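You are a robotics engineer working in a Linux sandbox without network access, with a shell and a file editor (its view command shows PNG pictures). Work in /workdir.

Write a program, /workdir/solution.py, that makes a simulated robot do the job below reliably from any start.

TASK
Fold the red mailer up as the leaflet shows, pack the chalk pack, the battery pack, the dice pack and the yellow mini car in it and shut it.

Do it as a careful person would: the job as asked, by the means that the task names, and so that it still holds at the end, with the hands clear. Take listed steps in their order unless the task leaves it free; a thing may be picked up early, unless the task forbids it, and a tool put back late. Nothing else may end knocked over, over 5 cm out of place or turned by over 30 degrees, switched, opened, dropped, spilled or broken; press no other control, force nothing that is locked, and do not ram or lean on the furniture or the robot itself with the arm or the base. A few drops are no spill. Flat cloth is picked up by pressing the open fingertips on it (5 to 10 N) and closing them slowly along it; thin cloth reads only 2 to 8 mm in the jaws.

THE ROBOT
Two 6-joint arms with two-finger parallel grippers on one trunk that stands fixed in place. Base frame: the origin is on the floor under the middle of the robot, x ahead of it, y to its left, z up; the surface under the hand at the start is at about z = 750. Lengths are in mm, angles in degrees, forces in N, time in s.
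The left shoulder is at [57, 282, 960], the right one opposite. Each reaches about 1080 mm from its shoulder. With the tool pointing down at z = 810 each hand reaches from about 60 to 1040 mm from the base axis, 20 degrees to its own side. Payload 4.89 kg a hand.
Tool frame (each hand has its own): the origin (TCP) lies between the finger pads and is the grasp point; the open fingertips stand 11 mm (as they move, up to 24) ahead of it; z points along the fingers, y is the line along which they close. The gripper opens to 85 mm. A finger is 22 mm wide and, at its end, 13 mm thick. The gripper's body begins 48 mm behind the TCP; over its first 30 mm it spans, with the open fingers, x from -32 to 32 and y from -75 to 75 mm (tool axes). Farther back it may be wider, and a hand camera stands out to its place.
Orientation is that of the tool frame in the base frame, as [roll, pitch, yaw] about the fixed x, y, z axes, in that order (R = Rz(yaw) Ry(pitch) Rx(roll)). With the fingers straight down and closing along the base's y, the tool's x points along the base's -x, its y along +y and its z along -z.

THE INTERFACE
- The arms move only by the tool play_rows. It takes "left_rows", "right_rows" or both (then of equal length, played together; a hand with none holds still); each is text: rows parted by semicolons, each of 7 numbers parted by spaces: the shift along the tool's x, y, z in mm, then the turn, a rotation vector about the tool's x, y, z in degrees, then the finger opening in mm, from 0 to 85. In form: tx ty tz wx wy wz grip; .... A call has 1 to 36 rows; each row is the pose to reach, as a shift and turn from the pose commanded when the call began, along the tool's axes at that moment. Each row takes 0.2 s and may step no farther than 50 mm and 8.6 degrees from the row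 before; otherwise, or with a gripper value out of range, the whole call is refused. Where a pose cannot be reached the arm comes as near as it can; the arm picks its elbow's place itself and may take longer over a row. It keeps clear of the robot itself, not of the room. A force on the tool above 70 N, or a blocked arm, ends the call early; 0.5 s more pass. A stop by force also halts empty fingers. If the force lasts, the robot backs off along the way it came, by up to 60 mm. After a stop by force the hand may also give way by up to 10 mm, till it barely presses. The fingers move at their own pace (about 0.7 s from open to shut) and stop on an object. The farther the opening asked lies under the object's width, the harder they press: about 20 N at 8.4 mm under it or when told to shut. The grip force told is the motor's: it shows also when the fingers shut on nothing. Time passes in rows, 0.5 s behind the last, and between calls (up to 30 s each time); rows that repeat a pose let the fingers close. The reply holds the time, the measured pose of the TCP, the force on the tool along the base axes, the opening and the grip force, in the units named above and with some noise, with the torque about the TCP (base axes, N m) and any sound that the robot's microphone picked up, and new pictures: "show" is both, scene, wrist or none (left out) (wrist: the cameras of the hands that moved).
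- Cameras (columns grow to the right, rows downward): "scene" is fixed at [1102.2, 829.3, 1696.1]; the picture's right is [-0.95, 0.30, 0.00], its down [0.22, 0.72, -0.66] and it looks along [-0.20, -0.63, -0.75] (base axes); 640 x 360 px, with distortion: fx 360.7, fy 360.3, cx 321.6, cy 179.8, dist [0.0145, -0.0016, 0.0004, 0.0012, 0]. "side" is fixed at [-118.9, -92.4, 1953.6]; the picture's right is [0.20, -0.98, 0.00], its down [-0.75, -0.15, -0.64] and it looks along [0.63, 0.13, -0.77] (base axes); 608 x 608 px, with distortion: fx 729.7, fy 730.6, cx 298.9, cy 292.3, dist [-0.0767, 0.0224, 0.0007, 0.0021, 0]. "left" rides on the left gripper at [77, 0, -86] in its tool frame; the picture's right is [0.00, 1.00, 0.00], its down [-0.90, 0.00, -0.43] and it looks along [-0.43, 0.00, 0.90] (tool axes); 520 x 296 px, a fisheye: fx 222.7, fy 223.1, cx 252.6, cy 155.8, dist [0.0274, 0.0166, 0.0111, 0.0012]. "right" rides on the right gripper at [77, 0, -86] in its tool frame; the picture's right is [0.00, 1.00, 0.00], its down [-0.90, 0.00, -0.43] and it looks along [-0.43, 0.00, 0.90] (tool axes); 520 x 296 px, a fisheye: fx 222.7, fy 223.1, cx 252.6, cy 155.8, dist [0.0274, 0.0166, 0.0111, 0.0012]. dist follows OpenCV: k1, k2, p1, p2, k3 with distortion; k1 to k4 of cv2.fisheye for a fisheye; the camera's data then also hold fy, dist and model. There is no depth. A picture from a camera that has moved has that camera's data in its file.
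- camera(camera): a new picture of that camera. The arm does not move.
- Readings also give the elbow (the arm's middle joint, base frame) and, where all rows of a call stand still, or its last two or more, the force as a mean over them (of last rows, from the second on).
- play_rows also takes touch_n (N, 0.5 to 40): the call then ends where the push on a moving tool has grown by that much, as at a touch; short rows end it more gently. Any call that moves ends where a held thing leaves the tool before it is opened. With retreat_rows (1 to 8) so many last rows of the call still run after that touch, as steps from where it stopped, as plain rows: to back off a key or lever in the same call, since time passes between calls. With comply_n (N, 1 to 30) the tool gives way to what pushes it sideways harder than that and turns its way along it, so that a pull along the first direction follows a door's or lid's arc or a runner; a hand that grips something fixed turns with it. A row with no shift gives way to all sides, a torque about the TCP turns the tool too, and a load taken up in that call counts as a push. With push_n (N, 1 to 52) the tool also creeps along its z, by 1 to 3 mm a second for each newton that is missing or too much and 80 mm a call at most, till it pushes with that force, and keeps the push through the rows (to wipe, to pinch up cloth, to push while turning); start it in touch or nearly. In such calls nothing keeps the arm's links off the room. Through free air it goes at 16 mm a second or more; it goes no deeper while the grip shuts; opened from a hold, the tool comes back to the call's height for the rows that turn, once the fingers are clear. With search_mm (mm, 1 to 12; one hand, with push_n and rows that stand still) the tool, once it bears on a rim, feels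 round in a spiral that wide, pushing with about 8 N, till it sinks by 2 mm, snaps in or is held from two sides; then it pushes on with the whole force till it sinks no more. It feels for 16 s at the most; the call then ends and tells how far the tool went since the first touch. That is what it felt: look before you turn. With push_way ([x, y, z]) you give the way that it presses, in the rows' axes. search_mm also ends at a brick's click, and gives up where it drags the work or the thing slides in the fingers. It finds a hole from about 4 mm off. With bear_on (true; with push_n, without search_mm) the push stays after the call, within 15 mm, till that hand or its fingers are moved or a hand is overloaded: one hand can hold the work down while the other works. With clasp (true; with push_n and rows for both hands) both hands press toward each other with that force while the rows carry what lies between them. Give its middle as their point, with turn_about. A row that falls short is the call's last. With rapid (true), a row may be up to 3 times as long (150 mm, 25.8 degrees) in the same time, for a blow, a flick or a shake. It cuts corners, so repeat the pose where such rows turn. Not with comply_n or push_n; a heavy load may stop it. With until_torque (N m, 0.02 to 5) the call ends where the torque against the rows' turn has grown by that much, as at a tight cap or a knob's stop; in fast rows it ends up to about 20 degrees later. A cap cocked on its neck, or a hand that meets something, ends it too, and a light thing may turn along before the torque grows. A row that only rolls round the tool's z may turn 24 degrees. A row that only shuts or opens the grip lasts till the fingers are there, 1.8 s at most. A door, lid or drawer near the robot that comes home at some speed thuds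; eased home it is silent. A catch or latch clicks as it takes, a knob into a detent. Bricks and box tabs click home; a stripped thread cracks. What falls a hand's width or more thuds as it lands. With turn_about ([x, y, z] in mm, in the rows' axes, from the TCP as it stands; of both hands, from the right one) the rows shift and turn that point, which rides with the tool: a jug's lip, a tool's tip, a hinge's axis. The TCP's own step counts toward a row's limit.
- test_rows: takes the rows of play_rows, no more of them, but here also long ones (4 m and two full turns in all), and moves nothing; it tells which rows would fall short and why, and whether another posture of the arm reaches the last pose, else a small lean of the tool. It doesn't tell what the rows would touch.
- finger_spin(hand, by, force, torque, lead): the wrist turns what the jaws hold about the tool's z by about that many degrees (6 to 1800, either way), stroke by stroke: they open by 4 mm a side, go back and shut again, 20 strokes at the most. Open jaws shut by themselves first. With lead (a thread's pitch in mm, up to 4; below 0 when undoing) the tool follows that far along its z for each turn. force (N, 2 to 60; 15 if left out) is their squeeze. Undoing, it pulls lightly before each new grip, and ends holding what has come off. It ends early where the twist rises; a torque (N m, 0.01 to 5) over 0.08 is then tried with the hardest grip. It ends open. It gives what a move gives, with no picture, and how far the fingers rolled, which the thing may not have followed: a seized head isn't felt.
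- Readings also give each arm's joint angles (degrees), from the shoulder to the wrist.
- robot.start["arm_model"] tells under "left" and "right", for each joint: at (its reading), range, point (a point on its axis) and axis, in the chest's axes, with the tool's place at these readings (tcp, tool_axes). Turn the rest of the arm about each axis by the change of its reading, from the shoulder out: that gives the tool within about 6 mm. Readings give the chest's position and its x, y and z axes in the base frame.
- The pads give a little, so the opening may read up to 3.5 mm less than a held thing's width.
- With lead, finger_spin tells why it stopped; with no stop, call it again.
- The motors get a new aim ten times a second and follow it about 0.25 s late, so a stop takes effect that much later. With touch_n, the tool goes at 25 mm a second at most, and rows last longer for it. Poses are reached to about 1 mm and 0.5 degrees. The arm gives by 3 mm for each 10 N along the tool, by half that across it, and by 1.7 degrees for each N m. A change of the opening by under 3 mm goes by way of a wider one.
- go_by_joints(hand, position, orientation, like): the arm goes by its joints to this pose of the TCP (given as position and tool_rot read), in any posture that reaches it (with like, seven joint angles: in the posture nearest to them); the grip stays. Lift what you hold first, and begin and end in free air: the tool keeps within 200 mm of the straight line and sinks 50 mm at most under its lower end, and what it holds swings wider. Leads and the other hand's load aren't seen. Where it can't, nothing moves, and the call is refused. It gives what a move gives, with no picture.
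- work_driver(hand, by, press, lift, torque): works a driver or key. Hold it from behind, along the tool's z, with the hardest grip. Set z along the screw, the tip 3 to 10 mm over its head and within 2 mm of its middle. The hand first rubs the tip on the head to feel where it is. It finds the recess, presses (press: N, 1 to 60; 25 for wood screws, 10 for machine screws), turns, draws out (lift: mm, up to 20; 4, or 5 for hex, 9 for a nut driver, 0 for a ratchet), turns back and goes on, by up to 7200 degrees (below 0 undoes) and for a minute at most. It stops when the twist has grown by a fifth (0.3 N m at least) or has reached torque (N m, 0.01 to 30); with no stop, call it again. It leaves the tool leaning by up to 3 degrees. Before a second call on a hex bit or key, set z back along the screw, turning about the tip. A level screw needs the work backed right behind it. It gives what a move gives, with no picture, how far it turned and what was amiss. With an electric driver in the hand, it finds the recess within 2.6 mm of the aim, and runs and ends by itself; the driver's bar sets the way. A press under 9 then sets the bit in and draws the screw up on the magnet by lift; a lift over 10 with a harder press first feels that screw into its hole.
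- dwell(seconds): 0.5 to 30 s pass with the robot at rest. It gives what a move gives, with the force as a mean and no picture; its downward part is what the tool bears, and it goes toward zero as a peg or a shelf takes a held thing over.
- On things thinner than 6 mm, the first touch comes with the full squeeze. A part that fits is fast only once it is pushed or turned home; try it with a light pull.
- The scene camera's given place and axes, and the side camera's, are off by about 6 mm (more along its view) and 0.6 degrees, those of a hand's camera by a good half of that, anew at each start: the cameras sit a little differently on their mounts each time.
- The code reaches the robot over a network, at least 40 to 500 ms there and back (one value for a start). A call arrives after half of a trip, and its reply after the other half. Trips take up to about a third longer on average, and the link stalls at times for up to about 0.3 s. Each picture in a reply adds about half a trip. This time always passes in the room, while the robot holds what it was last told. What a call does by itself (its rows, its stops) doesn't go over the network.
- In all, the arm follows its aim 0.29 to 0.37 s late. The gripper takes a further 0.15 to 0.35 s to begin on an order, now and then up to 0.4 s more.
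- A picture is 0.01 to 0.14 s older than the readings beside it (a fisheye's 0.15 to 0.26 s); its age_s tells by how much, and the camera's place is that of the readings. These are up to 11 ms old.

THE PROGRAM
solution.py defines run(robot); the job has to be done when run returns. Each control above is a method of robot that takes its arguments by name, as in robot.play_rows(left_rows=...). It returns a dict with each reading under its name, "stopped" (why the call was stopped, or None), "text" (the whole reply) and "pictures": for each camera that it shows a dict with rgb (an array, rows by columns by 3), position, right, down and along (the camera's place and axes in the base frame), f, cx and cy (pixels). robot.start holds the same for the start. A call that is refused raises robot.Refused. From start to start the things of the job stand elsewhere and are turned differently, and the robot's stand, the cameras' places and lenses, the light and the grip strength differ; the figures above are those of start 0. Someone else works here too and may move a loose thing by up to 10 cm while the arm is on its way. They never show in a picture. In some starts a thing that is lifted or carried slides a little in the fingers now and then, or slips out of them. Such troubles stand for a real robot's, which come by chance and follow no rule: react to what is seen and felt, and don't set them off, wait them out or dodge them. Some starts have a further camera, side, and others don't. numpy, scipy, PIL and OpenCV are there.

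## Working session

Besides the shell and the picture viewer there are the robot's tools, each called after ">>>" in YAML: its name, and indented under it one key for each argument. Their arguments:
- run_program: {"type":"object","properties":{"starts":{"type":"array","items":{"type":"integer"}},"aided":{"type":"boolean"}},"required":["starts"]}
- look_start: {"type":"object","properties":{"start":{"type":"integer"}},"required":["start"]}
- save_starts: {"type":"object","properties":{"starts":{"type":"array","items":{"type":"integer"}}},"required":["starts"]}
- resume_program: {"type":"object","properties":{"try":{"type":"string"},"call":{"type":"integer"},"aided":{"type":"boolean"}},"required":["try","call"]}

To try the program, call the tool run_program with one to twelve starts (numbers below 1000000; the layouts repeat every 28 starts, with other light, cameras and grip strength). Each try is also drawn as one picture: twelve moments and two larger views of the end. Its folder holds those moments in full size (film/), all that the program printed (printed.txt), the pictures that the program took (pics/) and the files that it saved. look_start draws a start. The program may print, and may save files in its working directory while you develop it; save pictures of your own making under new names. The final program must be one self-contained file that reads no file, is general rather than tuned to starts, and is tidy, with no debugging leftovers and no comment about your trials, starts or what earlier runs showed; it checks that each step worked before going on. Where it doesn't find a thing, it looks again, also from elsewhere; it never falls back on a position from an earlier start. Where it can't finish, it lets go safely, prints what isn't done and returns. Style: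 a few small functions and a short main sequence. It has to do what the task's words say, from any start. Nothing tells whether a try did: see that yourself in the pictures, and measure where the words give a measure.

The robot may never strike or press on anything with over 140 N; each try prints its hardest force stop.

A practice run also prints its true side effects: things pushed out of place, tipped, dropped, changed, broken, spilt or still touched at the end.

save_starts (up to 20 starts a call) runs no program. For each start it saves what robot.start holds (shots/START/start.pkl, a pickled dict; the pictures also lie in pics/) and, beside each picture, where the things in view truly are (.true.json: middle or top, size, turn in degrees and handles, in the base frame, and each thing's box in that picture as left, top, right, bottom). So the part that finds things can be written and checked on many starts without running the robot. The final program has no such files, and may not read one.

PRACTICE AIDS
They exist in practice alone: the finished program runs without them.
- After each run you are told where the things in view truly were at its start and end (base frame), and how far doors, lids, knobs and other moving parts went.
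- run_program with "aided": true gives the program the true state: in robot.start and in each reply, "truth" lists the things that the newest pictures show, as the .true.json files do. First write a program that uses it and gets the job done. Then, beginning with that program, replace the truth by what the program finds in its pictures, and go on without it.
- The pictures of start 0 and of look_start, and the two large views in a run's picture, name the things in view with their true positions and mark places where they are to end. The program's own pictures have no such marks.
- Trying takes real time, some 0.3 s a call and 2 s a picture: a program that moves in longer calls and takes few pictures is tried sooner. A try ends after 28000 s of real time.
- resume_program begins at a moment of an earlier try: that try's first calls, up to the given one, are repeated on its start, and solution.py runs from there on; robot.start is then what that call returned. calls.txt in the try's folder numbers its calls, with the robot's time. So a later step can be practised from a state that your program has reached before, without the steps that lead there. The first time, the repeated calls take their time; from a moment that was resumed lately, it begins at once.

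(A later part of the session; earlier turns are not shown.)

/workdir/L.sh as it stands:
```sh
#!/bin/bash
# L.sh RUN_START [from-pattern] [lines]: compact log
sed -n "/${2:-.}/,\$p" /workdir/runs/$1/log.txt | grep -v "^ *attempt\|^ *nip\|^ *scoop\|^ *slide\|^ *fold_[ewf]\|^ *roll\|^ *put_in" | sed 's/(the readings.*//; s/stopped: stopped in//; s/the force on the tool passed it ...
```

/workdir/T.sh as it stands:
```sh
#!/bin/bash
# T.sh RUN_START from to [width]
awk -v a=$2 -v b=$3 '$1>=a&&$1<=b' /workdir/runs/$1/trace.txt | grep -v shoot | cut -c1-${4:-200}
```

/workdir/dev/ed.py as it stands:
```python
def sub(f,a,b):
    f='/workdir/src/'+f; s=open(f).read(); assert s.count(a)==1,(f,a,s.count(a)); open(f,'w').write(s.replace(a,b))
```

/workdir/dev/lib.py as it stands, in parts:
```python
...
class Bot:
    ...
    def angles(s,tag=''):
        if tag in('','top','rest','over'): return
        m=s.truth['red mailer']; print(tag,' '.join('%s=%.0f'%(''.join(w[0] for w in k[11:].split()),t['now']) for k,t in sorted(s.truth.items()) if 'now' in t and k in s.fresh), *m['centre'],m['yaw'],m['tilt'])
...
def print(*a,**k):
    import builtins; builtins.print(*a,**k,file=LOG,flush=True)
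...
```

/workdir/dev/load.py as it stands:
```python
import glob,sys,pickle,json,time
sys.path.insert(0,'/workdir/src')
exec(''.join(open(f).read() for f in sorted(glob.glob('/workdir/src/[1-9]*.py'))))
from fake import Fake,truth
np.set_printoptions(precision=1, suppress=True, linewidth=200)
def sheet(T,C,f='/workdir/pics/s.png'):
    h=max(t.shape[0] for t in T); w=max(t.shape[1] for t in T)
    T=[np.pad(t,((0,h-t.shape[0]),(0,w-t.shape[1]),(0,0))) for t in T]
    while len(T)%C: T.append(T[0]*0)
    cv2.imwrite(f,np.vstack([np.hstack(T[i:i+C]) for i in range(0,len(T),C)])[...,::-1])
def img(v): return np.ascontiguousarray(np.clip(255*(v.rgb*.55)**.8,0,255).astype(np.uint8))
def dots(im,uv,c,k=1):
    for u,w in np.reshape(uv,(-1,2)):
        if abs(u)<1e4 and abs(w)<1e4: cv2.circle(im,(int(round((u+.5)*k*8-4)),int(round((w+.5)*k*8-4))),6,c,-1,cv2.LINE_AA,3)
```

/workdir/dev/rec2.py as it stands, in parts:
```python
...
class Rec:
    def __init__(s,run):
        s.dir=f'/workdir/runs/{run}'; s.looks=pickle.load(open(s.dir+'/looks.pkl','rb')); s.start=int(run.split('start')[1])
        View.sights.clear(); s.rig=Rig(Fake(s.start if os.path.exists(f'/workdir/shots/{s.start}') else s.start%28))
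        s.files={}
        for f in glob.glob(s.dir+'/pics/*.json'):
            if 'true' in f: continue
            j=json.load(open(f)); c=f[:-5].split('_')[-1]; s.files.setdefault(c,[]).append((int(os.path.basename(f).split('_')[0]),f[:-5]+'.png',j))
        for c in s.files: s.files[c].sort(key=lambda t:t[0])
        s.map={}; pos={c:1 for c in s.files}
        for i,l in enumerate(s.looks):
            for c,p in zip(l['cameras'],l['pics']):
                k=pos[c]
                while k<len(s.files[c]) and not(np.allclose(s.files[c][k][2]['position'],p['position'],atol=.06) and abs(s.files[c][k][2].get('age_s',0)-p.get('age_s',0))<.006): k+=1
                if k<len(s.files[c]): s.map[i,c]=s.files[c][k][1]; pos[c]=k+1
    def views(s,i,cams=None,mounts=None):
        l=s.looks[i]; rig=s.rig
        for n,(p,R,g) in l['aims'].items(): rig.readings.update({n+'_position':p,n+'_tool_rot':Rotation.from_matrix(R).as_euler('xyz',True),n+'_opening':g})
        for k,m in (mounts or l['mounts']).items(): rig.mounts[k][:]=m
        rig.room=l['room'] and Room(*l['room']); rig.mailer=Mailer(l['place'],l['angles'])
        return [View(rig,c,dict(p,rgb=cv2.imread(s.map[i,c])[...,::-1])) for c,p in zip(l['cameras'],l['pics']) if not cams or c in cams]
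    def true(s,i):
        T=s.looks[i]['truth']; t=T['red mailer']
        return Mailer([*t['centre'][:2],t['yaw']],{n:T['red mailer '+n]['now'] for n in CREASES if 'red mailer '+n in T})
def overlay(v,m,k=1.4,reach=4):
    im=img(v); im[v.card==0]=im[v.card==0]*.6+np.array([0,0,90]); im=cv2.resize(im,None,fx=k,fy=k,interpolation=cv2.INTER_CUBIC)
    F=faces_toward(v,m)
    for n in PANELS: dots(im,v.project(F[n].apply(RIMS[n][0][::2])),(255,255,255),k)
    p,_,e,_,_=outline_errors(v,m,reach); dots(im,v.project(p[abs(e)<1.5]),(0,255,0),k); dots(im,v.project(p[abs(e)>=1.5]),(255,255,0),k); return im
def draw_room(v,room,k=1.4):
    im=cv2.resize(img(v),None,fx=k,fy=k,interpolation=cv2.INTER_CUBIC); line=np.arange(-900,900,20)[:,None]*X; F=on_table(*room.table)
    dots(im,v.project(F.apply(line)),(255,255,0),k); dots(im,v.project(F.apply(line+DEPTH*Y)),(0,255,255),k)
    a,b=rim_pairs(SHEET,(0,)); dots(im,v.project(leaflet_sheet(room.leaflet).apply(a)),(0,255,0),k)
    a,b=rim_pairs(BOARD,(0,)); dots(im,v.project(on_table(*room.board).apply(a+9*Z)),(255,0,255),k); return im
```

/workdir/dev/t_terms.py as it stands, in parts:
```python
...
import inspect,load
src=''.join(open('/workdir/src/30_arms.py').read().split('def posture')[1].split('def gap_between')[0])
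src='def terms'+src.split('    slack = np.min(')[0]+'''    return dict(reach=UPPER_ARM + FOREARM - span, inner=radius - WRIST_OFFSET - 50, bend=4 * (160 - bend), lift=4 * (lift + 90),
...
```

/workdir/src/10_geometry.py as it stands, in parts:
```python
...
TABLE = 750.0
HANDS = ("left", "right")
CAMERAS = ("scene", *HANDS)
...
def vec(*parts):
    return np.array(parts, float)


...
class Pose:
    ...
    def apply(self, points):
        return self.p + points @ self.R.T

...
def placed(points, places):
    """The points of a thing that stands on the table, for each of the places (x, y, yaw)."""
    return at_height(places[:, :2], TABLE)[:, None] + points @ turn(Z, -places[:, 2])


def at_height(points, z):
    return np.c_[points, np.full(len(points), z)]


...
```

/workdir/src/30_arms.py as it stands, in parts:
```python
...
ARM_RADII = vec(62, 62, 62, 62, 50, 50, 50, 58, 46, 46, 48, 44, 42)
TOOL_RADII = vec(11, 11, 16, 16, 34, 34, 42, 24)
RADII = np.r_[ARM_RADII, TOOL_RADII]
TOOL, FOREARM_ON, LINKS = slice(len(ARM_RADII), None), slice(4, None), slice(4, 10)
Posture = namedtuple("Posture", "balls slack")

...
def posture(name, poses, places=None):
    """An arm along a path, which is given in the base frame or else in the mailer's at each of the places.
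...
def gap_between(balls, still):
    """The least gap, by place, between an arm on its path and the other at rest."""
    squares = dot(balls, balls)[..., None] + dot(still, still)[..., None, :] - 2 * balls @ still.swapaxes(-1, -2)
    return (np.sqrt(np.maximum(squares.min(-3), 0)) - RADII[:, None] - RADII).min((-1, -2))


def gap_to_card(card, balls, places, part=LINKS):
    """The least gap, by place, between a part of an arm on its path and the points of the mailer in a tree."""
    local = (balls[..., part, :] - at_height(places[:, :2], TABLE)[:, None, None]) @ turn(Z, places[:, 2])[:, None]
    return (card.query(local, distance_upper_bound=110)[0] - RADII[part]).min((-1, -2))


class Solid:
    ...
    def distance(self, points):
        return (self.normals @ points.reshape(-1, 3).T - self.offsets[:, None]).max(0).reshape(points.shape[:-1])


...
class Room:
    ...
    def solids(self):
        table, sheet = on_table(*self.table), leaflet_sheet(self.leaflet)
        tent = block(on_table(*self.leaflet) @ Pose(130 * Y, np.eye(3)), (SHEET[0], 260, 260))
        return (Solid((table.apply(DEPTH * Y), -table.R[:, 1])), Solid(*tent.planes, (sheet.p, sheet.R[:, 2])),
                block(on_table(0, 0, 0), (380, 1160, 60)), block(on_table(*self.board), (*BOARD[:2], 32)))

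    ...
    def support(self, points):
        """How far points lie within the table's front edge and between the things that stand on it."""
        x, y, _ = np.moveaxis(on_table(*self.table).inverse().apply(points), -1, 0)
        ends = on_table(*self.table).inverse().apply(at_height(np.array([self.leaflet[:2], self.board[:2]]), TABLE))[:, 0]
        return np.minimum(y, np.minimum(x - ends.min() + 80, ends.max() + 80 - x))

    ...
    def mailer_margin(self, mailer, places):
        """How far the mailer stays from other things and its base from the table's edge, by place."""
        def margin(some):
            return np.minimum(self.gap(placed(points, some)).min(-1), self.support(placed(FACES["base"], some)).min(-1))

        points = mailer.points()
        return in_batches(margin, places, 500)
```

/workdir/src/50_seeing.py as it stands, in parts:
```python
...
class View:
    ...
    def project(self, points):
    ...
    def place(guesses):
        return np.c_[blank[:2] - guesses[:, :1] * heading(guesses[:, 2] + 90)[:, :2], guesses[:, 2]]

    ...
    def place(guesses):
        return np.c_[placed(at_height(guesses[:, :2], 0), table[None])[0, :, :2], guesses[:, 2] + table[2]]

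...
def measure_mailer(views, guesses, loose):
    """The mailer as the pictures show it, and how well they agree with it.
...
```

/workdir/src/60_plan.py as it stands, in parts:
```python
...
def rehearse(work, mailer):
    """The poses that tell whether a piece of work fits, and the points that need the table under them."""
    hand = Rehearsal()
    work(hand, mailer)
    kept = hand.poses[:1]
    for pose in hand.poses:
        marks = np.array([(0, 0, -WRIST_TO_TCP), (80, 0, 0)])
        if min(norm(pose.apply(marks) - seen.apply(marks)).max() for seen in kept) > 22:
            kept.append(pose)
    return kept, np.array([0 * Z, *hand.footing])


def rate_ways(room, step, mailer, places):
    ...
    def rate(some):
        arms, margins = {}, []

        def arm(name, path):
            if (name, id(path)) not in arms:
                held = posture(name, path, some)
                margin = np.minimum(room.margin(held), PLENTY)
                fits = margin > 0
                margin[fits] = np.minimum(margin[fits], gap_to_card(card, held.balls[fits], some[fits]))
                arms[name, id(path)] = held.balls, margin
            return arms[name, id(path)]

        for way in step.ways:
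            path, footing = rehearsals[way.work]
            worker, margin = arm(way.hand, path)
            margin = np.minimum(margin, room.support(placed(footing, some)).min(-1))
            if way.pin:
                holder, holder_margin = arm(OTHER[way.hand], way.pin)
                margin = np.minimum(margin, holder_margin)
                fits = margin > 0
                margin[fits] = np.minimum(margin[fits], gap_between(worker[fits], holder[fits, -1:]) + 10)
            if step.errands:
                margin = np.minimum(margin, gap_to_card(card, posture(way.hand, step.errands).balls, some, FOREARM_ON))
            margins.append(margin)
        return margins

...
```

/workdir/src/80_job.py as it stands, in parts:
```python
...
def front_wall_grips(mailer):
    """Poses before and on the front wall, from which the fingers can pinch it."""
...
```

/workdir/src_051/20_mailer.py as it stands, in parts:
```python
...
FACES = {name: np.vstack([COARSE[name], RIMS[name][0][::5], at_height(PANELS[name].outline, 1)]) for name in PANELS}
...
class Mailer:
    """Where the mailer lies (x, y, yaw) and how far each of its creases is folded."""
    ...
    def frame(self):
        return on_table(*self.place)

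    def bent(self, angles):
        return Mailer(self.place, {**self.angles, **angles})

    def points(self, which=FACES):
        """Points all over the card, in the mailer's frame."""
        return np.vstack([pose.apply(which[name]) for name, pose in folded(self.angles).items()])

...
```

```bash
cd /workdir/dev; python3 - <<'E'
from ed import sub
sub('30_arms.py','''RADII = np.r_[ARM_RADII, TOOL_RADII]
''','''RADII = np.r_[ARM_RADII, TOOL_RADII]
KEEP_APART = RADII + np.r_[[8] * 8, 13, 8, 5, 0, -2, -5, -5, -5, -5, -3, -3, 2, -4]
''')
sub('30_arms.py','- RADII[:, None] - RADII).min((-1, -2))','- KEEP_APART[:, None] - KEEP_APART).min((-1, -2))')
sub('60_plan.py','holder[fits, -1:]) + 10)','holder[fits, -1:]))')
sub('60_plan.py','for seen in kept) > 22:','for seen in kept) > 15:')
E
cd ..; ./T.sh 052_start41 100 130 190; ./L.sh 052_start41 "BACK WALL" 12
```

```text
100 195 nip:1314 *L [-117.7 150.8 60.9] F[-2.1 10. 4.3] g85.9 R [-28.5 -31.7 9.8] F[ 1.7 -5.7 40.5] g0.0 
101 197 nip:1316 *L [-116.8 183.3 55. ] F[0.2 0.7 0.1] g85.5 R [-28.5 -31.6 9.8] F[ 0.5 -4.8 40.3] g0.0 
106 200 scoop:1331 *L [-116.6 181.1 20.2] F[ 0.3 -1.5 -0.6] g85.5 R [-28.3 -31.1 9.7] F[ 0.3 -4.8 40.3] g0.0 
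107 204 scoop:1332 *L [-117.1 91.7 149.2] F[-0.9 0.6 -0.5] g85.5 R [-28.3 -31. 9.7] F[ 1.1 -4.9 40.5] g0.0 
108 206 scoop:1333 *L [-117.4 188.8 80.2] F[ 0.8 -0.4 -0.4] g85.5 R [-28.4 -31. 9.7] F[ 1.4 -5.1 41.1] g0.0 
109 207 scoop:1334 *L [-117.9 193.3 118.1] F[-0.7 0.5 -0.2] g85.5 R [-28.4 -31. 9.7] F[ 0.4 -3.5 40.1] g0.0 
110 210 fold_back:1361 *L [-116.1 253.1 83.4] F[-0.1 -0. 0. ] g0.0 R [-28.3 -30.9 9.7] F[ 0.5 -5.3 40.1] g0.0 
115 215 fold_back:1364 *L [-117.8 250.5 23.2] F[0. 0. 0.4] g0.0 R [-28.4 -30.5 9.7] F[ 0.7 -3.8 40.6] g0.0 
116 220 fold_back:1366 *L [-66.3 67.8 42.4] F[-0.5 2.1 1.7] g0.0 R [-28.4 -30.5 9.7] F[-0.4 -4. 41.1] g0.0 
117 222 fold_back:1367 *L [-66.4 29. 22.6] F[-3.6 11.8 28.8] g0.0 R [-28.4 -30.6 9.8] F[ 0.3 -4.4 38.3] g0.0 
118 243 fold_back:1368 L [-65.9 25.5 16.2] F[-2.2 6.6 17.7] g0.0 R [-28.3 -30.7 9.8] F[ 0.5 -4.7 39.9] g0.0 
119 246 fold_back:1369 *L [-67.1 163.2 109. ] F[ 0.6 0.4 -1.1] g0.0 R [-28.3 -30.6 9.7] F[ 1. -5.2 40.4] g0.0 
120 247 attempt:1639 L [-66.6 163.6 108.2] F[ 0.4 -0.9 -0.4] g0.0 *R [-27.9 -34.5 13.5] F[-0.3 -0.1 0. ] g0.0 
121 249 attempt:1640 L [-66.5 163.6 108.2] F[ 0.4 -0.5 0.1] g0.0 *R [-29.1 -31.4 144.7] F[-0.8 -0.5 0.4] g0.0 
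122 253 go_to_first:1039 *L [-152. -60.4 325.9] F[-0.1 -0.5 -0.2] g84.8 R [-29.1 -30.5 144.4] F[-0. -0.1 -1.1] g0.0 
123 255 go_to_first:1039 L [-152.1 -60.3 325.8] F[-0.2 -0.7 0.4] g84.8 *R [ 68.5 -133.1 325.3] F[ 0.2 0.1 -0.3] g85.3 
128 271 go_to_first:1039 *L [-178.4 24.7 324.4] F[-0.5 -0.6 -1. ] g84.8 R [ 37.5 -104.7 325.2] F[0.7 0.1 0. ] g85.3 
129 273 go_to_first:1039 L [-178. 24.7 324.4] F[ 0.6 -0. 0. ] g84.8 *R [ -3.1 -147.1 324.2] F[-1. -0.2 0.3] g85.3 
FOLD THE BACK WALL way 8 left c80 t163
 fold_back #16 c114 [699. 161. -61.] .76 bw=17 l=11 ERR [-0.8 0.5 -0.1] TRUE bw=17 l=11
 survey #17 c127 [644. 144. -34.] .93 bw=93 l=-14 rbe=-42 lbe=-43 ERR [-0.5 -0. -0.2] TRUE bw=94 l=-15 rbe=-40 lbe=-40
MOVE c127 t256
  TROUBLE there is no room for it
 survey #18 c133 [643. 144. -34.] .92 ERR [-0.6 0. -0.2] TRUE 
MOVE c133 t274
  TROUBLE there is no room for it
 survey #19 c139 [643. 144. -34.] .93 ERR [-0.6 -0.1 -0.2] TRUE 
MOVE c139 t284
  TROUBLE there is no room for it
 survey #20 c145 [643. 144. -34.] .93 ERR [-0.7 -0.1 -0.2] TRUE 
```

```bash
cd /workdir/dev; cat > /tmp/t.py <<'E'
import sys; sys.path.insert(0,'/workdir/dev')
from rec2 import *
r=Rec('052_start41'); v=r.views(19); rig=r.rig; m=rig.mailer
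print(m.place,m.angles['front wall'],rig.room.table,rig.room.leaflet,rig.room.board)
P=m.place[None]; print('margin',rig.room.mailer_margin(m,P),'support',rig.room.support(placed(FACES['base'],P)).min(),rig.room.support(at_height(P[:,:2],TABLE)))
for name,poses in itertools.product(HANDS,front_wall_grips(m)):
    a=posture(name,poses,P); print(name,a.slack.min(),[s.distance(a.balls).__sub__(RADII).min().round() for s in rig.room.solids()],gap_to_card(cKDTree(m.points()),a.balls,P))
sheet([draw_room(v[0],rig.room,1.5)],1)
E
OMP_NUM_THREADS=1 python3 /tmp/t.py
```

```text
[643.4 144.  -34.2] 46.58648263948388 [ 718.2  360.4 -135. ] [1203.7  399.3 -139.6] [ 610.4  -70.6 -147.4]
margin [-12.] support -11.975487682810922 [100.]
left -11.63848752627382 [np.float64(326.0), np.float64(440.0), np.float64(88.0), np.float64(-10.0)] [inf]
left 97.3076096712075 [np.float64(355.0), np.float64(440.0), np.float64(88.0), np.float64(-10.0)] [inf]
left 19.297928159117077 [np.float64(170.0), np.float64(402.0), np.float64(88.0), np.float64(-9.0)] [inf]
left 97.35894062777639 [np.float64(424.0), np.float64(459.0), np.float64(88.0), np.float64(-3.0)] [inf]
left -10.219057965379648 [np.float64(395.0), np.float64(459.0), np.float64(88.0), np.float64(-3.0)] [inf]
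left 48.15973162721161 [np.float64(479.0), np.float64(462.0), np.float64(50.0), np.float64(1.0)] [inf]
right 81.71251320286444 [np.float64(272.0), np.float64(440.0), np.float64(88.0), np.float64(-10.0)] [inf]
right 81.71251320286444 [np.float64(272.0), np.float64(440.0), np.float64(88.0), np.float64(-10.0)] [inf]
right 61.08593829621496 [np.float64(135.0), np.float64(426.0), np.float64(88.0), np.float64(-9.0)] [inf]
right 79.1901164663874 [np.float64(325.0), np.float64(459.0), np.float64(88.0), np.float64(-3.0)] [inf]
right 79.1901164663874 [np.float64(325.0), np.float64(459.0), np.float64(88.0), np.float64(-3.0)] [inf]
right 43.57480888183488 [np.float64(442.0), np.float64(462.0), np.float64(51.0), np.float64(1.0)] [inf]
```

View /workdir/pics/s.png

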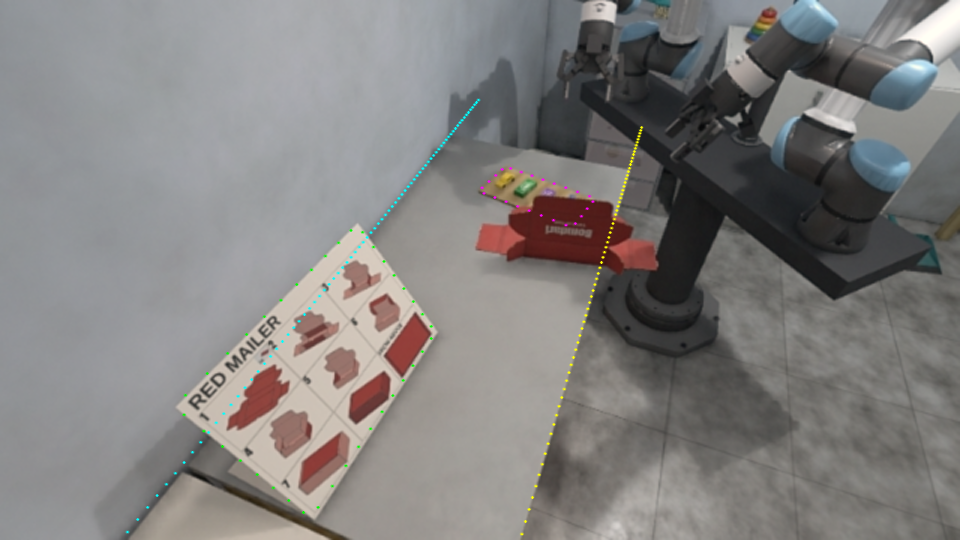

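```bash
cd /workdir; ./L.sh 052_start79 "PACK THE CHALK" 22; n=$(grep -m1 "PACK THE CHALK" runs/052_start79/log.txt | grep -o " c[0-9]*" | tr -d ' c'); ./T.sh 052_start79 $n $((n+14)) 330 | sed 's/(the readings.*//'; grep -n "in the way" runs/052_start59/log.txt
```

```text
PACK THE CHALK PACK way 0 left c554 t1065
  search #61 chalk pack [403.  24.] in box [-124. -280.] w34 ERR [ 0.5 -0.5] 1
  search #62 chalk pack [403.  23.] in box [-124. -281.] w35 ERR [-0.3 -0.7] 1
  TROUBLE something is in the way of the chalk pack c563
 survey #63 c569 [708. 59. -59.] .89 ERR [ 0.7 -0.6 0.6] TRUE 
  search #64 chalk pack [442.   2.] in box [ -86. -258.] w35 ERR [  8.9 -15.8] 1
PACK THE CHALK PACK way 1 right c571 t1089
  search #66 chalk pack [443.   4.] in box [ -87. -256.] w34 ERR [  9.8 -13.8] -1
  search #67 chalk pack [435.  19.] in box [-104. -256.] w34 ERR [1.5 1. ] 1
  search #68 chalk pack [434.  20.] in box [-105. -256.] w33 ERR [1.1 1.5] -1
  TROUBLE something is in the way of the chalk pack c586
 survey #69 c593 [708. 59. -59.] .88 ERR [ 0.6 -0.6 0.6] TRUE 
  search #70 chalk pack [443.   3.] in box [ -86. -257.] w36 ERR [  9.8 -15.5] 1
PACK THE CHALK PACK way 0 left c595 t1123
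  search #71 chalk pack [443.   3.] in box [ -86. -257.] w36 ERR [  9.8 -15.5] 1
  search #72 chalk pack [433.  17.] in box [-103. -258.] w35 ERR [ 0.3 -1.1] 0
  search #73 chalk pack [433.  17.] in box [-104. -258.] w35 ERR [-0.1 -0.5] -0
  TROUBLE something is in the way of the chalk pack c608
 survey #74 c614 [708. 59. -59.] .87 ERR [ 0.6 -0.6 0.6] TRUE 
  search #75 chalk pack [443.   1.] in box [ -85. -258.] w35 ERR [  9.5 -16.6] 0
MOVE c616 t1152
  to [ 727.6   59.4 -109.4]
557 1069 go_to_first:1039 L [-124.7 -242.5 226.5] F[-0.1 -0.8 0.1] g84.8 *R [ 64.4 -198.8 279. ] F[0.1 0.2 0.4] g85.0 
558 1072 pick_up:1508 *L [-121.7 -280.6 100.6] F[ 0.7 -0.9 -0.5] g54.5 R [ 64.2 -198.8 278.9] F[ 0. -0.4 0.8] g85.0 
561 1074 pick_up:1515 *L [-123.3 -280.1 41.7] F[-1. 0.3 0.4] g54.5 R [ 64.2 -198.8 279. ] F[-0.1 0.5 -1.5] g85.0 
562 1076 pick_up:1516 *L [-123.4 -279.1 25.7] F[ 1.1 -1. 0.7] g55.1 R [ 64.3 -198.7 278.9] F[ 0.6 -0.4 -0.3] g85.0 
563 1079 back_out:529 *L [-124.4 -277.9 177.4] F[-0.5 -0.4 -0.4] g55.1 R [ 64.3 -198.7 278.9] F[-0.1 -0.3 0.3] g85.0 
564 1082 go_to_first:1039 *L [-165.5 -36.5 323.5] F[-0. -0.4 -0.1] g85.3 R [ 64.2 -198.7 279. ] F[ 0.1 0.1 -0.6] g85.0 
565 1085 go_to_first:1039 L [-165.3 -36.4 323.2] F[-0.5 0.7 0. ] g85.3 *R [ 46.9 -141.9 327.5] F[ 0.6 -0.4 0.2] g85.0 
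110:  TROUBLE something is in the way of the yellow mini car c699
```

```bash
cd /workdir/dev; cat > /tmp/t.py <<'E'
import sys; sys.path.insert(0,'/workdir/dev')
from rec2 import *
r=Rec('052_start79'); T=[]
for i in (61,62,68,73):
    v=r.views(i)[0]; T.append(cv2.resize(img(v),None,fx=1.4,fy=1.4,interpolation=cv2.INTER_CUBIC))
    print({k:(t['centre'],t['yaw']) for k,t in r.looks[i]['truth'].items() if 'mailer' not in k})
sheet(T,2)
E
OMP_NUM_THREADS=1 python3 /tmp/t.py; cd ..; grep -B6 -A8 "in the way" runs/052_start59/log.txt | cut -c1-150; grep "pick_up:1516" runs/052_start79/trace.txt | cut -c1-170
```

```text
{'chalk pack': ([403.0, 24.0, 767.0], -63.0), 'battery pack': ([464.0, 60.0, 767.0], -56.0), 'dice pack': ([524.0, 95.0, 768.0], -50.0), 'yellow mini car': ([343.0, -11.0, 769.0], -66.0), 'goods board': ([433.0, 42.0, 754.0], -60.0)}
{'chalk pack': ([403.0, 24.0, 767.0], -63.0), 'battery pack': ([464.0, 60.0, 767.0], -56.0), 'dice pack': ([524.0, 95.0, 768.0], -50.0), 'yellow mini car': ([343.0, -11.0, 769.0], -66.0), 'goods board': ([433.0, 42.0, 754.0], -60.0)}
{'chalk pack': ([433.0, 18.0, 767.0], -59.0), 'battery pack': ([464.0, 60.0, 767.0], -56.0), 'dice pack': ([524.0, 95.0, 768.0], -50.0), 'yellow mini car': ([343.0, -11.0, 769.0], -66.0), 'goods board': ([433.0, 42.0, 754.0], -60.0)}
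{'chalk pack': ([433.0, 18.0, 767.0], -59.0), 'battery pack': ([464.0, 60.0, 767.0], -56.0), 'dice pack': ([524.0, 95.0, 768.0], -50.0), 'yellow mini car': ([343.0, -11.0, 769.0], -66.0), 'goods board': ([433.0, 42.0, 754.0], -60.0)}
 survey #85 c684 [671. 101. -66.] sh0.86 1s ERR [ 0.9 -0.6 0.3] TRUE 
  search #86 dice pack [661.  98.] in box [ -1. -10.] w19 ERR [-11.6  -2. ] -6
  search #88 yellow mini car [ 647. -298.] in box [ 354. -187.] w30 ERR [-2.3  0.2] -1
PACK THE YELLOW MINI CAR way 0 right c691 t1501
  search #89 yellow mini car [ 647. -298.] in box [ 354. -186.] w30 ERR [-2.2  0.2] -1
  search #90 yellow mini car [ 646. -299.] in box [ 355. -187.] w27 ERR [-2.8 -0.9] -0
  TROUBLE something is in the way of the yellow mini car c699
 survey #91 c705 [671. 101. -66.] sh0.88 1s ERR [ 1. -0.5 0.3] TRUE 
  search #93 yellow mini car [ 646. -247.] in box [ 308. -166.] w29 ERR [-2.9 -0.3] 0
PACK THE YELLOW MINI CAR way 0 right c710 t1532
  search #94 yellow mini car [ 646. -247.] in box [ 308. -166.] w29 ERR [-2.9 -0.3] 0
  search #95 yellow mini car [ 646. -248.] in box [ 308. -167.] w27 ERR [-3.  -1.1] -0
 put_in #96 c724 [671. 101. -66.] sh0.91 1s ERR [ 1. -0.9 0.3] TRUE 
 survey #97 c735 [672. 99. -66.] sh0.86 1s ERR [-0.1 1.4 0.4] TRUE 
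  search #98 yellow mini car [694.  63.] in box [42.  5.] w25 ERR [-0.8  0.3] 1
562 1076 pick_up:1516 *L [-123.4 -279.1 25.7] F[ 1.1 -1. 0.7] g55.1 R [ 64.3 -198.7 278.9] F[ 0.6 -0.4 -0.3] g85.0 
585 1108 pick_up:1516 L [-165.1 -36.3 323.2] F[-0.2 -0.3 0.5] g85.3 *R [-104.8 -256. 25.6] F[ 0.1 0.5 -0.1] g53.6 
607 1140 pick_up:1516 *L [-104. -258.3 26.1] F[ 0.6 -0.5 0.8] g55.8 R [ 64.6 -197.8 278.1] F[-0.4 -0. -1.5] g85.3 
648 1215 pick_up:1516 L [ -76.7 -194.3 276.9] F[0.2 0.2 0.6] g85.2 *R [ 134. -263.2 25.5] F[ 0.3 -0.5 0.6] g54.0 
667 1242 pick_up:1516 *L [ 138.9 -261.8 25.6] F[0.2 0.7 1.6] g54.6 R [158.5 -50. 324.1] F[-0.1 -0.3 -0.7] g84.8 
697 1283 pick_up:1516 L [ -74.3 -195.1 280.2] F[-0.4 0.2 -0.2] g85.2 *R [ 135.4 -264.6 25.8] F[ 0.7 -0.8 0.8] g54.0 
738 1372 pick_up:1516 *L [ 232.6 -230.2 25.9] F[ 0.1 0.3 -0.1] g55.2 R [176.7 25.1 326.6] F[ 0.8 -0.5 -0.1] g84.6 
759 1401 pick_up:1516 *L [ 232.4 -229.1 25.4] F[-0.1 0.2 1.4] g55.4 R [176.2 27.9 324.6] F[-0.1 0.8 0.2] g84.6 
780 1431 pick_up:1516 *L [ 232.5 -229.3 25.9] F[-0.1 0.2 1.6] g55.2 R [179.2 26.9 327.6] F[ 0. -0.3 0. ] g84.7 
```

View /workdir/pics/s.png

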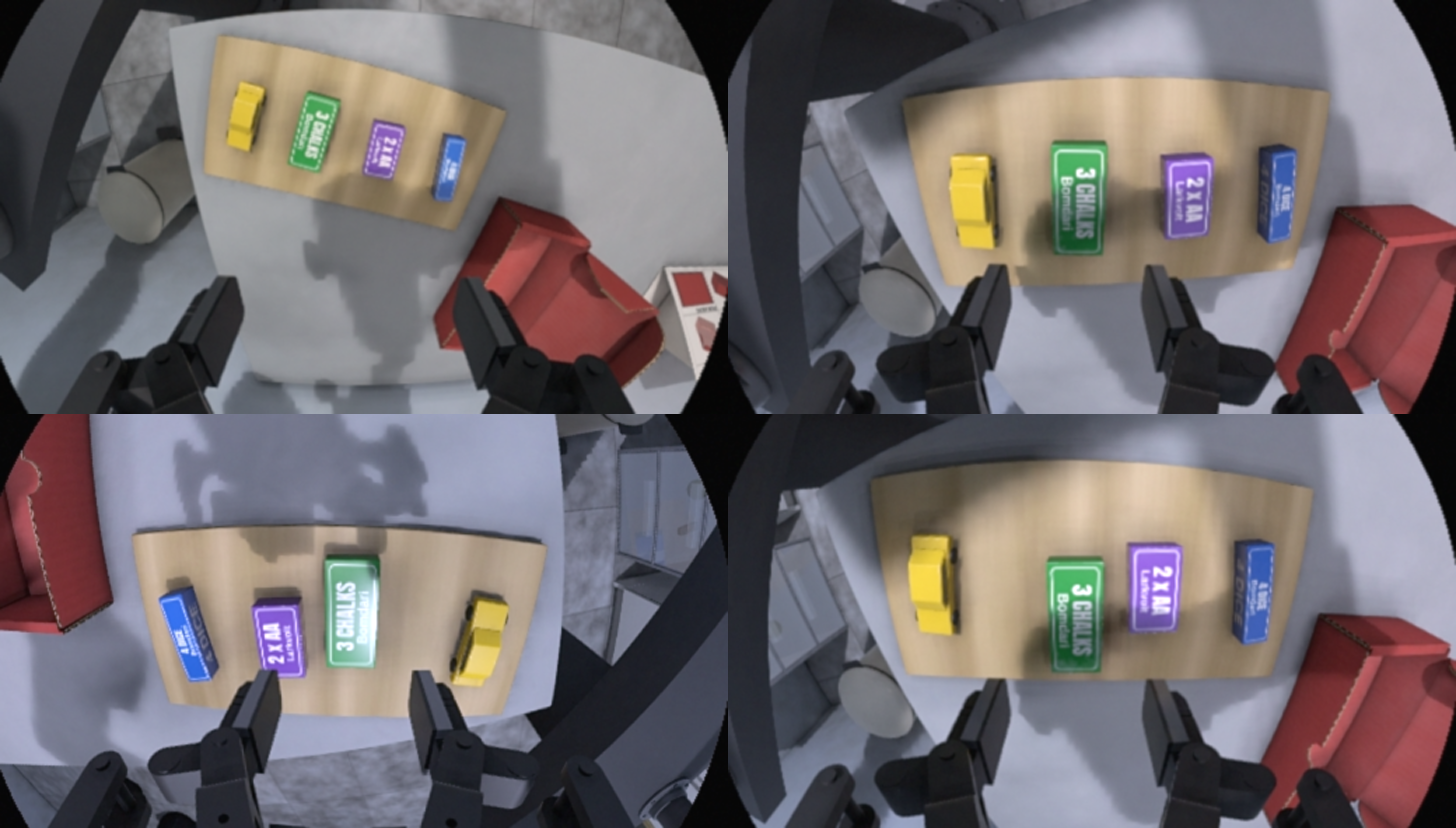

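```bash
cd /workdir; ./L.sh 052_start53 "SHUT THE LID" 24 170; grep -h "force on the tool passed" runs/052_start53/trace.txt runs/052_start32/trace.txt | cut -c1-260
```

```text
SHUT THE LID way 0 left c730 t1492
 shut_lid #94 c744 [ 618. 76. -130.] .84 l=-16 ERR [ 0.1 -1.4 -0.5] TRUE l=-18
  snap 751 [ 618.   77. -130.] fw=90 l=53 tf=58 rlw=98 llw=98
  snap 756 [ 618.   77. -130.] fw=90 l=56 tf=109 rlw=98 llw=98
  snap 761 [ 618.   77. -130.] fw=90 l=68 tf=106 rlw=98 llw=98
  snap 766 [ 618.   77. -130.] fw=90 l=69 tf=104 rlw=98 llw=98
  snap 772 [ 618.   77. -130.] fw=89 l=92 tf=88 rlw=98 llw=98
 survey #95 c783 [ 618. 75. -130.] .95 l=82 tf=96 ERR [ 0.4 -1.9 -0.5] TRUE l=91 tf=88
SHUT THE LID way 2 left c783 t1576
 shut_lid #97 c797 [ 617. 75. -131.] .84 ERR [-0.8 -1.8 -0.5] TRUE l=91 tf=88
  snap 802 [ 617.   76. -130.] fw=89 l=91 tf=88 rlw=98 llw=98
  snap 807 [ 617.   76. -130.] fw=89 l=91 tf=88 rlw=98 llw=98
  snap 812 [ 617.   76. -130.] fw=89 l=91 tf=88 rlw=98 llw=98
  snap 817 [ 617.   76. -130.] fw=89 l=91 tf=88 rlw=98 llw=98
  snap 823 [ 617.   76. -130.] fw=89 l=92 tf=88 rlw=98 llw=98
 survey #98 c834 [ 618. 75. -130.] .96 l=82 tf=96 ERR [ 0.6 -1.4 -0.4] TRUE l=91 tf=88
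SHUT THE LID way 5 right c834 t1654
 shut_lid #100 c848 [ 617. 74. -131.] .88 ERR [-0.3 -1.1 -0.5] TRUE l=91 tf=88
  snap 853 [ 617.   75. -130.] fw=89 l=91 tf=88 rlw=98 llw=98
  snap 858 [ 617.   75. -130.] fw=89 l=91 tf=88 rlw=98 llw=98
  snap 863 [ 617.   75. -130.] fw=89 l=91 tf=88 rlw=98 llw=98
  snap 868 [ 617.   75. -130.] fw=89 l=91 tf=88 rlw=98 llw=98
  snap 874 [ 617.   75. -130.] fw=89 l=91 tf=88 rlw=98 llw=98
 survey #101 c887 [ 618. 74. -130.] .96 l=83 tf=96 ERR [-0.2 -1.2 -0.5] TRUE l=91 tf=88
288 606 roll_side:1428 *L [-100.2 0.5 6.7] F[-1.6 -0.3 1.7] g9.2 R [54.3 -8.9 4.5] F[2.1 0.4 3.4] g0.0 stopped in row 9 (right hand): the force on the tool passed its limit at 70 N (the readings are from after the stop); the commanded pose is now the measured 
893 1756 slide:1781 L [ -6.1 -151. 325.5] F[ 0.3 -0.5 -0.1] g85.3 *R [-35.6 -56.2 58.3] F[ 1.2 -1.2 3.4] g30.4 stopped in row 2 (right hand): the force on the tool passed its limit at 70 N (the readings are from after the stop); the commanded pose is now the m
1231 2285 slide:1781 L [ -5.7 -148.7 325.3] F[-0.8 1. 0. ] g84.4 *R [-35.5 -55.3 58.2] F[ 2.6 -1.4 5.1] g29.7 stopped in row 2 (right hand): the force on the tool passed its limit at 70 N (the readings are from after the stop); the commanded pose is now the me
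148 312 fold_front:1377 *L [-47.2 -29.6 29.3] F[-0.2 -0.7 5.1] g0.0 R [47.4 21.7 5.7] F[ 3.5 -0.1 7.9] g3.1 stopped in row 13 (right hand): the force on the tool passed its limit at 70 N (the readings are from after the stop); the commanded pose is now the mea
```

```bash
cd /workdir/dev; cat > /tmp/t.py <<'E'
import sys; sys.path.insert(0,'/workdir/dev')
from rec2 import *
r=Rec('052_start53'); V=r.views(95); m=Mailer(r.looks[96]['place'],r.looks[96]['angles']); t=r.true(95)
print({k:(round(v),round(t.angles[k])) for k,v in m.angles.items()})
T=[]
for mm in (m,t):
  for v in V:
    im=overlay(v,mm,4); c=(v.project(mm.frame.apply(vec(0,0,30)))*4).astype(int); T.append(im[max(0,c[1]-220):c[1]+220,max(0,c[0]-260):c[0]+260])
sheet(T,3)
E
OMP_NUM_THREADS=1 python3 /tmp/t.py
```

```text
{'front wall': (88, 89), 'back wall': (85, 91), 'lid': (82, 91), 'tuck flap': (96, 88), 'right front ear': (89, 90), 'right back ear': (85, 90), 'right lid wing': (96, 98), 'right outer wall': (90, 90), 'right wall top': (92, 93), 'right inner wall': (88, 86), 'left front ear': (88, 90), 'left back ear': (88, 89), 'left lid wing': (97, 98), 'left outer wall': (90, 90), 'left wall top': (92, 91), 'left inner wall': (88, 88)}
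```

View /workdir/pics/s.png

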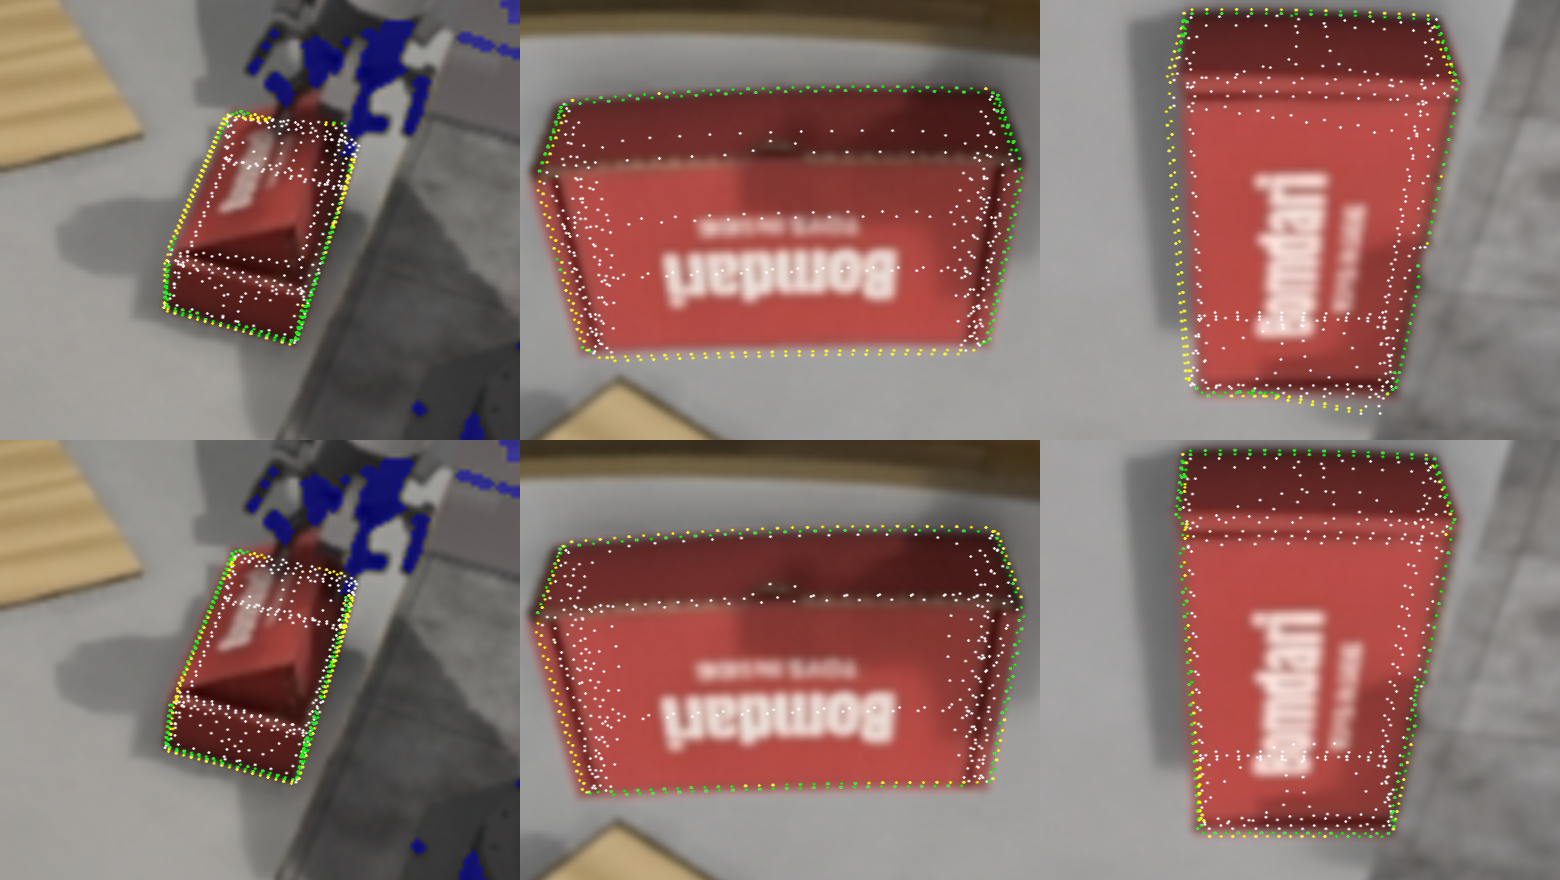

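```bash
cd /workdir/dev; python3 - <<'E'
s=open('rec2.py').read()
s=s.replace("    def views(s,i","""        for i,l in enumerate(s.looks):
            if l['cameras']==list(CAMERAS) and (i,'left') in s.map:
                n=int(os.path.basename(s.map[i,'left']).split('_')[0]); s.map[i,'scene']=[f for k,f,_ in s.files['scene'] if k<=n][-1]
    def views(s,i""",1)
open('rec2.py','w').write(s)
E
cat > /tmp/t.py <<'E'
import sys; sys.path.insert(0,'/workdir/dev')
from rec2 import *
for run in sys.argv[1:]:
  r=Rec(run)
  n=0
  for i,l in enumerate(r.looks):
    if len(l['cameras'])==3 and 'red mailer lid' in l['truth'] and r.true(i).angles['lid']>70:
        V=r.views(i); k=r.rig.mailer; t=r.true(i)
        out=[]
        for exp in ({"lid":90,"tuck flap":90},{"lid":91,"tuck flap":88,"back wall":91}):
            m,sh=measure_mailer(V,[k.bent(exp),k],list(exp)); out.append([round(m.angles[n]) for n in ('back wall','lid','tuck flap','front wall')])
        print(run,i,out,[round(t.angles[n]) for n in ('back wall','lid','tuck flap','front wall')]); n+=1
        if n>2: break
E
OMP_NUM_THREADS=1 python3 /tmp/t.py 052_start53 052_start59 052_start32 051_start29 051_start31 051_start35 051_start36
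```

```text
052_start53 95 [[91, 82, 96, 89], [92, 94, 85, 88]] [91, 91, 88, 89]
052_start53 96 [[91, 86, 94, 90], [91, 95, 86, 90]] [91, 91, 88, 89]
052_start53 97 [[90, 90, 92, 90], [90, 97, 88, 90]] [91, 91, 88, 89]
052_start59 101 [[91, 90, 91, 92], [91, 97, 88, 91]] [91, 91, 88, 89]
052_start32 92 [[91, 90, 91, 90], [92, 89, 86, 90]] [91, 91, 88, 89]
```

```bash
cd /workdir; ./T.sh 052_start32 136 152 150; ./T.sh 052_start53 282 292 150; grep -c "force on the tool passed" runs/05[12]*/trace.txt runs/046*/trace.txt | tr '\n' ' '; grep -h "force on the tool passed" runs/051*/trace.txt runs/046*/trace.txt | cut -c1-170
```

```text
138 294 attempt:1631 L [ 72.2 -133.7 324. ] F[ 0.3 -0.1 0.5] g84.8 *R [49.3 20.7 8.4] F[-0.8 0.1 0.5] g0.2 
139 295 attempt:1632 L [ 72.2 -133.7 324. ] F[ 0.1 0.1 -0.2] g84.8 *R [49.2 20.8 8.7] F[0.2 0.3 0.2] g0.2 
140 297 bear_down:506 L [ 73.2 -133.9 325. ] F[-1. -0.1 -0.3] g84.8 *R [48.7 20.9 3.4] F[12.2 0.9 39.2] g0.2 
141 299 bear_down:507 L [ 73.1 -133.9 324.9] F[ 0.3 0.5 -0.6] g84.8 *R [48.7 20.9 3.4] F[ 6.9 1. 39.1] g0.2 
142 304 fold_front:1374 *L [ -45.6 -161.8 77.8] F[-0.1 0.2 -0.4] g0.0 R [48.6 20.9 3.4] F[ 6.7 1.1 39.1] g0.2 
147 309 fold_front:1376 *L [ -43.2 -145.7 31.6] F[0.5 0.7 0.6] g0.0 R [48.8 20.8 3.4] F[ 6.3 -0. 39.3] g0.2 
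148 312 fold_front:1377 *L [-47.2 -29.6 29.3] F[-0.2 -0.7 5.1] g0.0 R [47.4 21.7 5.7] F[ 3.5 -0.1 7.9] g3.1 stopped in row 13 (right hand): the force 
149 315 back_out:529 *L [-47.1 -32.8 177.1] F[-0.6 -0.8 -0.5] g0.0 R [47.4 22.4 5.5] F[1.1 1. 5.8] g0.1 
150 316 attempt:1639 L [-47.2 -32.8 176.7] F[ 1.2 -0.4 0.3] g0.0 *R [49.1 24.1 33.7] F[-0.1 -0.1 0.1] g0.1 
151 317 attempt:1640 L [-47.3 -32.8 176.7] F[ 0.4 0.1 -0.6] g0.0 *R [ 49.4 18.1 140.1] F[-0.4 0.2 -0.1] g0.1 
152 323 go_to_first:1039 *L [ 69.8 -133.4 326. ] F[ 0.1 -0.1 -0.3] g85.3 R [ 49.9 17.7 140.6] F[-0.3 -0.5 -0.3] g0.1 
285 599 roll_side:1420 *L [-125.5 -0.6 79.5] F[-0.3 0.8 0.2] g35.3 R [54.1 -9.1 4. ] F[ 4.7 -1. 39.3] g0.0 
286 601 roll_side:1421 *L [-93.4 0.7 55.9] F[-3.2 -0.8 3.9] g35.3 R [54.1 -9.1 4. ] F[ 4.9 -1.2 39.2] g0.0 
287 604 roll_side:1427 *L [-88.4 -0.2 5.2] F[ 0.2 -0.8 -0.3] g35.5 R [54.1 -9.1 4. ] F[ 3.7 -0.8 40.4] g0.0 
288 606 roll_side:1428 *L [-100.2 0.5 6.7] F[-1.6 -0.3 1.7] g9.2 R [54.3 -8.9 4.5] F[2.1 0.4 3.4] g0.0 stopped in row 9 (right hand): the force on the
289 609 back_out:526 *L [-99. -0.1 5.8] F[0.6 0.5 0.2] g25.2 R [54.5 -8.9 4.6] F[-0.2 0.1 2.4] g0.0 
290 612 back_out:529 *L [-98.9 0.9 166. ] F[0.2 0.3 0.8] g25.2 R [54.5 -8.9 4.6] F[-0.2 -0.2 2.5] g0.0 
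291 613 attempt:1639 L [-98.9 0.7 165.9] F[ 0.9 0.9 -0.7] g25.2 *R [54.6 -7.7 34.3] F[0.4 0.6 1. ] g0.0 
292 614 attempt:1640 L [-98.8 0.8 165.9] F[-0.8 -0.6 0.4] g25.2 *R [ 56.4 -10.1 139.8] F[ 0.4 -0.4 -0.3] g0.0 
runs/051_start28/trace.txt:4 runs/051_start29/trace.txt:1 runs/051_start31/trace.txt:2 runs/051_start35/trace.txt:1 runs/051_start36/trace.txt:0 runs/051_start51/trace.txt:1 runs/052_start32/trace.txt:1 runs/052_start41/trace.txt:0 runs/052_start53/trace.txt:3 runs/052_start56/trace.txt:0 runs/052_start59/trace.txt:0 runs/052_start79/trace.txt:0 runs/046_start1/trace.txt:0 runs/046_start17/trace.txt:1 runs/046_start19/trace.txt:0 runs/046_start22/trace.txt:0 1034 2046 shut_lid:1562 L [112.6 -11.9 44.9] F[-2.5 -2.9 10.6] g39.3 *R [ 0.6 -37.8 103.5] F[-1.4 9.9 12.8] g78.8 stopped in row 7 (right hand): the force on the tool pas
1101 2176 shut_lid:1562 L [113.6 -15.1 45.3] F[-1.7 -0.9 12.1] g38.2 *R [ 39.6 -36.3 108.6] F[-2.5 8. 11. ] g81.0 stopped in row 6 (right hand): the force on the tool pas
1174 2306 shut_lid:1562 L [112.4 -12.6 45. ] F[-1.8 -1.4 10.2] g39.0 *R [ 0.6 -41.6 106.1] F[-2.5 7.2 12.4] g82.0 stopped in row 3 (right hand): the force on the tool pas
1240 2436 shut_lid:1562 L [112.8 -14.3 45.3] F[-2.2 -0.2 11.8] g38.5 *R [ 39.7 -36.3 106.2] F[-2. 3.5 4.1] g85.7 stopped in row 6 (right hand): the force on the tool pass
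45 99 nip:1278 *L [-42.1 -70.3 -1.1] F[ 0.8 -0. 3.7] g86.9 R [39.2 11.2 8.4] F[1.8 1.1 3.8] g0.0 stopped in row 2 (right hand): the force on the tool passed its limit at 
517 1015 roll_side:1389 *L [87.6 -1.8 51.6] F[2.9 1.8 5.5] g41.3 R [-54.3 -15.8 3.2] F[1.7 0.4 4.7] g0.3 stopped in row 15 (left hand): the force on the tool passed its l
598 1190 roll_side:1389 *L [83.9 -1.1 49.6] F[-0.7 -0.1 1. ] g68.7 R [-53.4 -13.3 3.4] F[-0.3 1.6 6.3] g0.1 stopped in row 15 (left hand): the force on the tool passed it
55 102 nip:1278 *L [-40.8 -69.6 1. ] F[ 0.3 -1.2 4.5] g85.7 R [39.4 14.3 7.5] F[ 2.3 -0.8 3.9] g0.1 stopped in row 2 (right hand): the force on the tool passed its limit 
560 1250 fold_wing:1425 L [15.9 -1.9 7.2] F[ 1.7 -4.8 3.1] g0.0 *R [-139.1 123.9 91.6] F[-2.8 1. 0.3] g38.2 the left forearm leant on something, up to 13 N | stopped in r
138 264 fold_front:1314 *L [-47.1 -31.5 30. ] F[-0.1 0. 3.7] g0.0 R [46.8 23.8 5.6] F[ 4.7 -1.9 9.9] g8.4 stopped in row 13 (right hand): the force on the tool passed its
```

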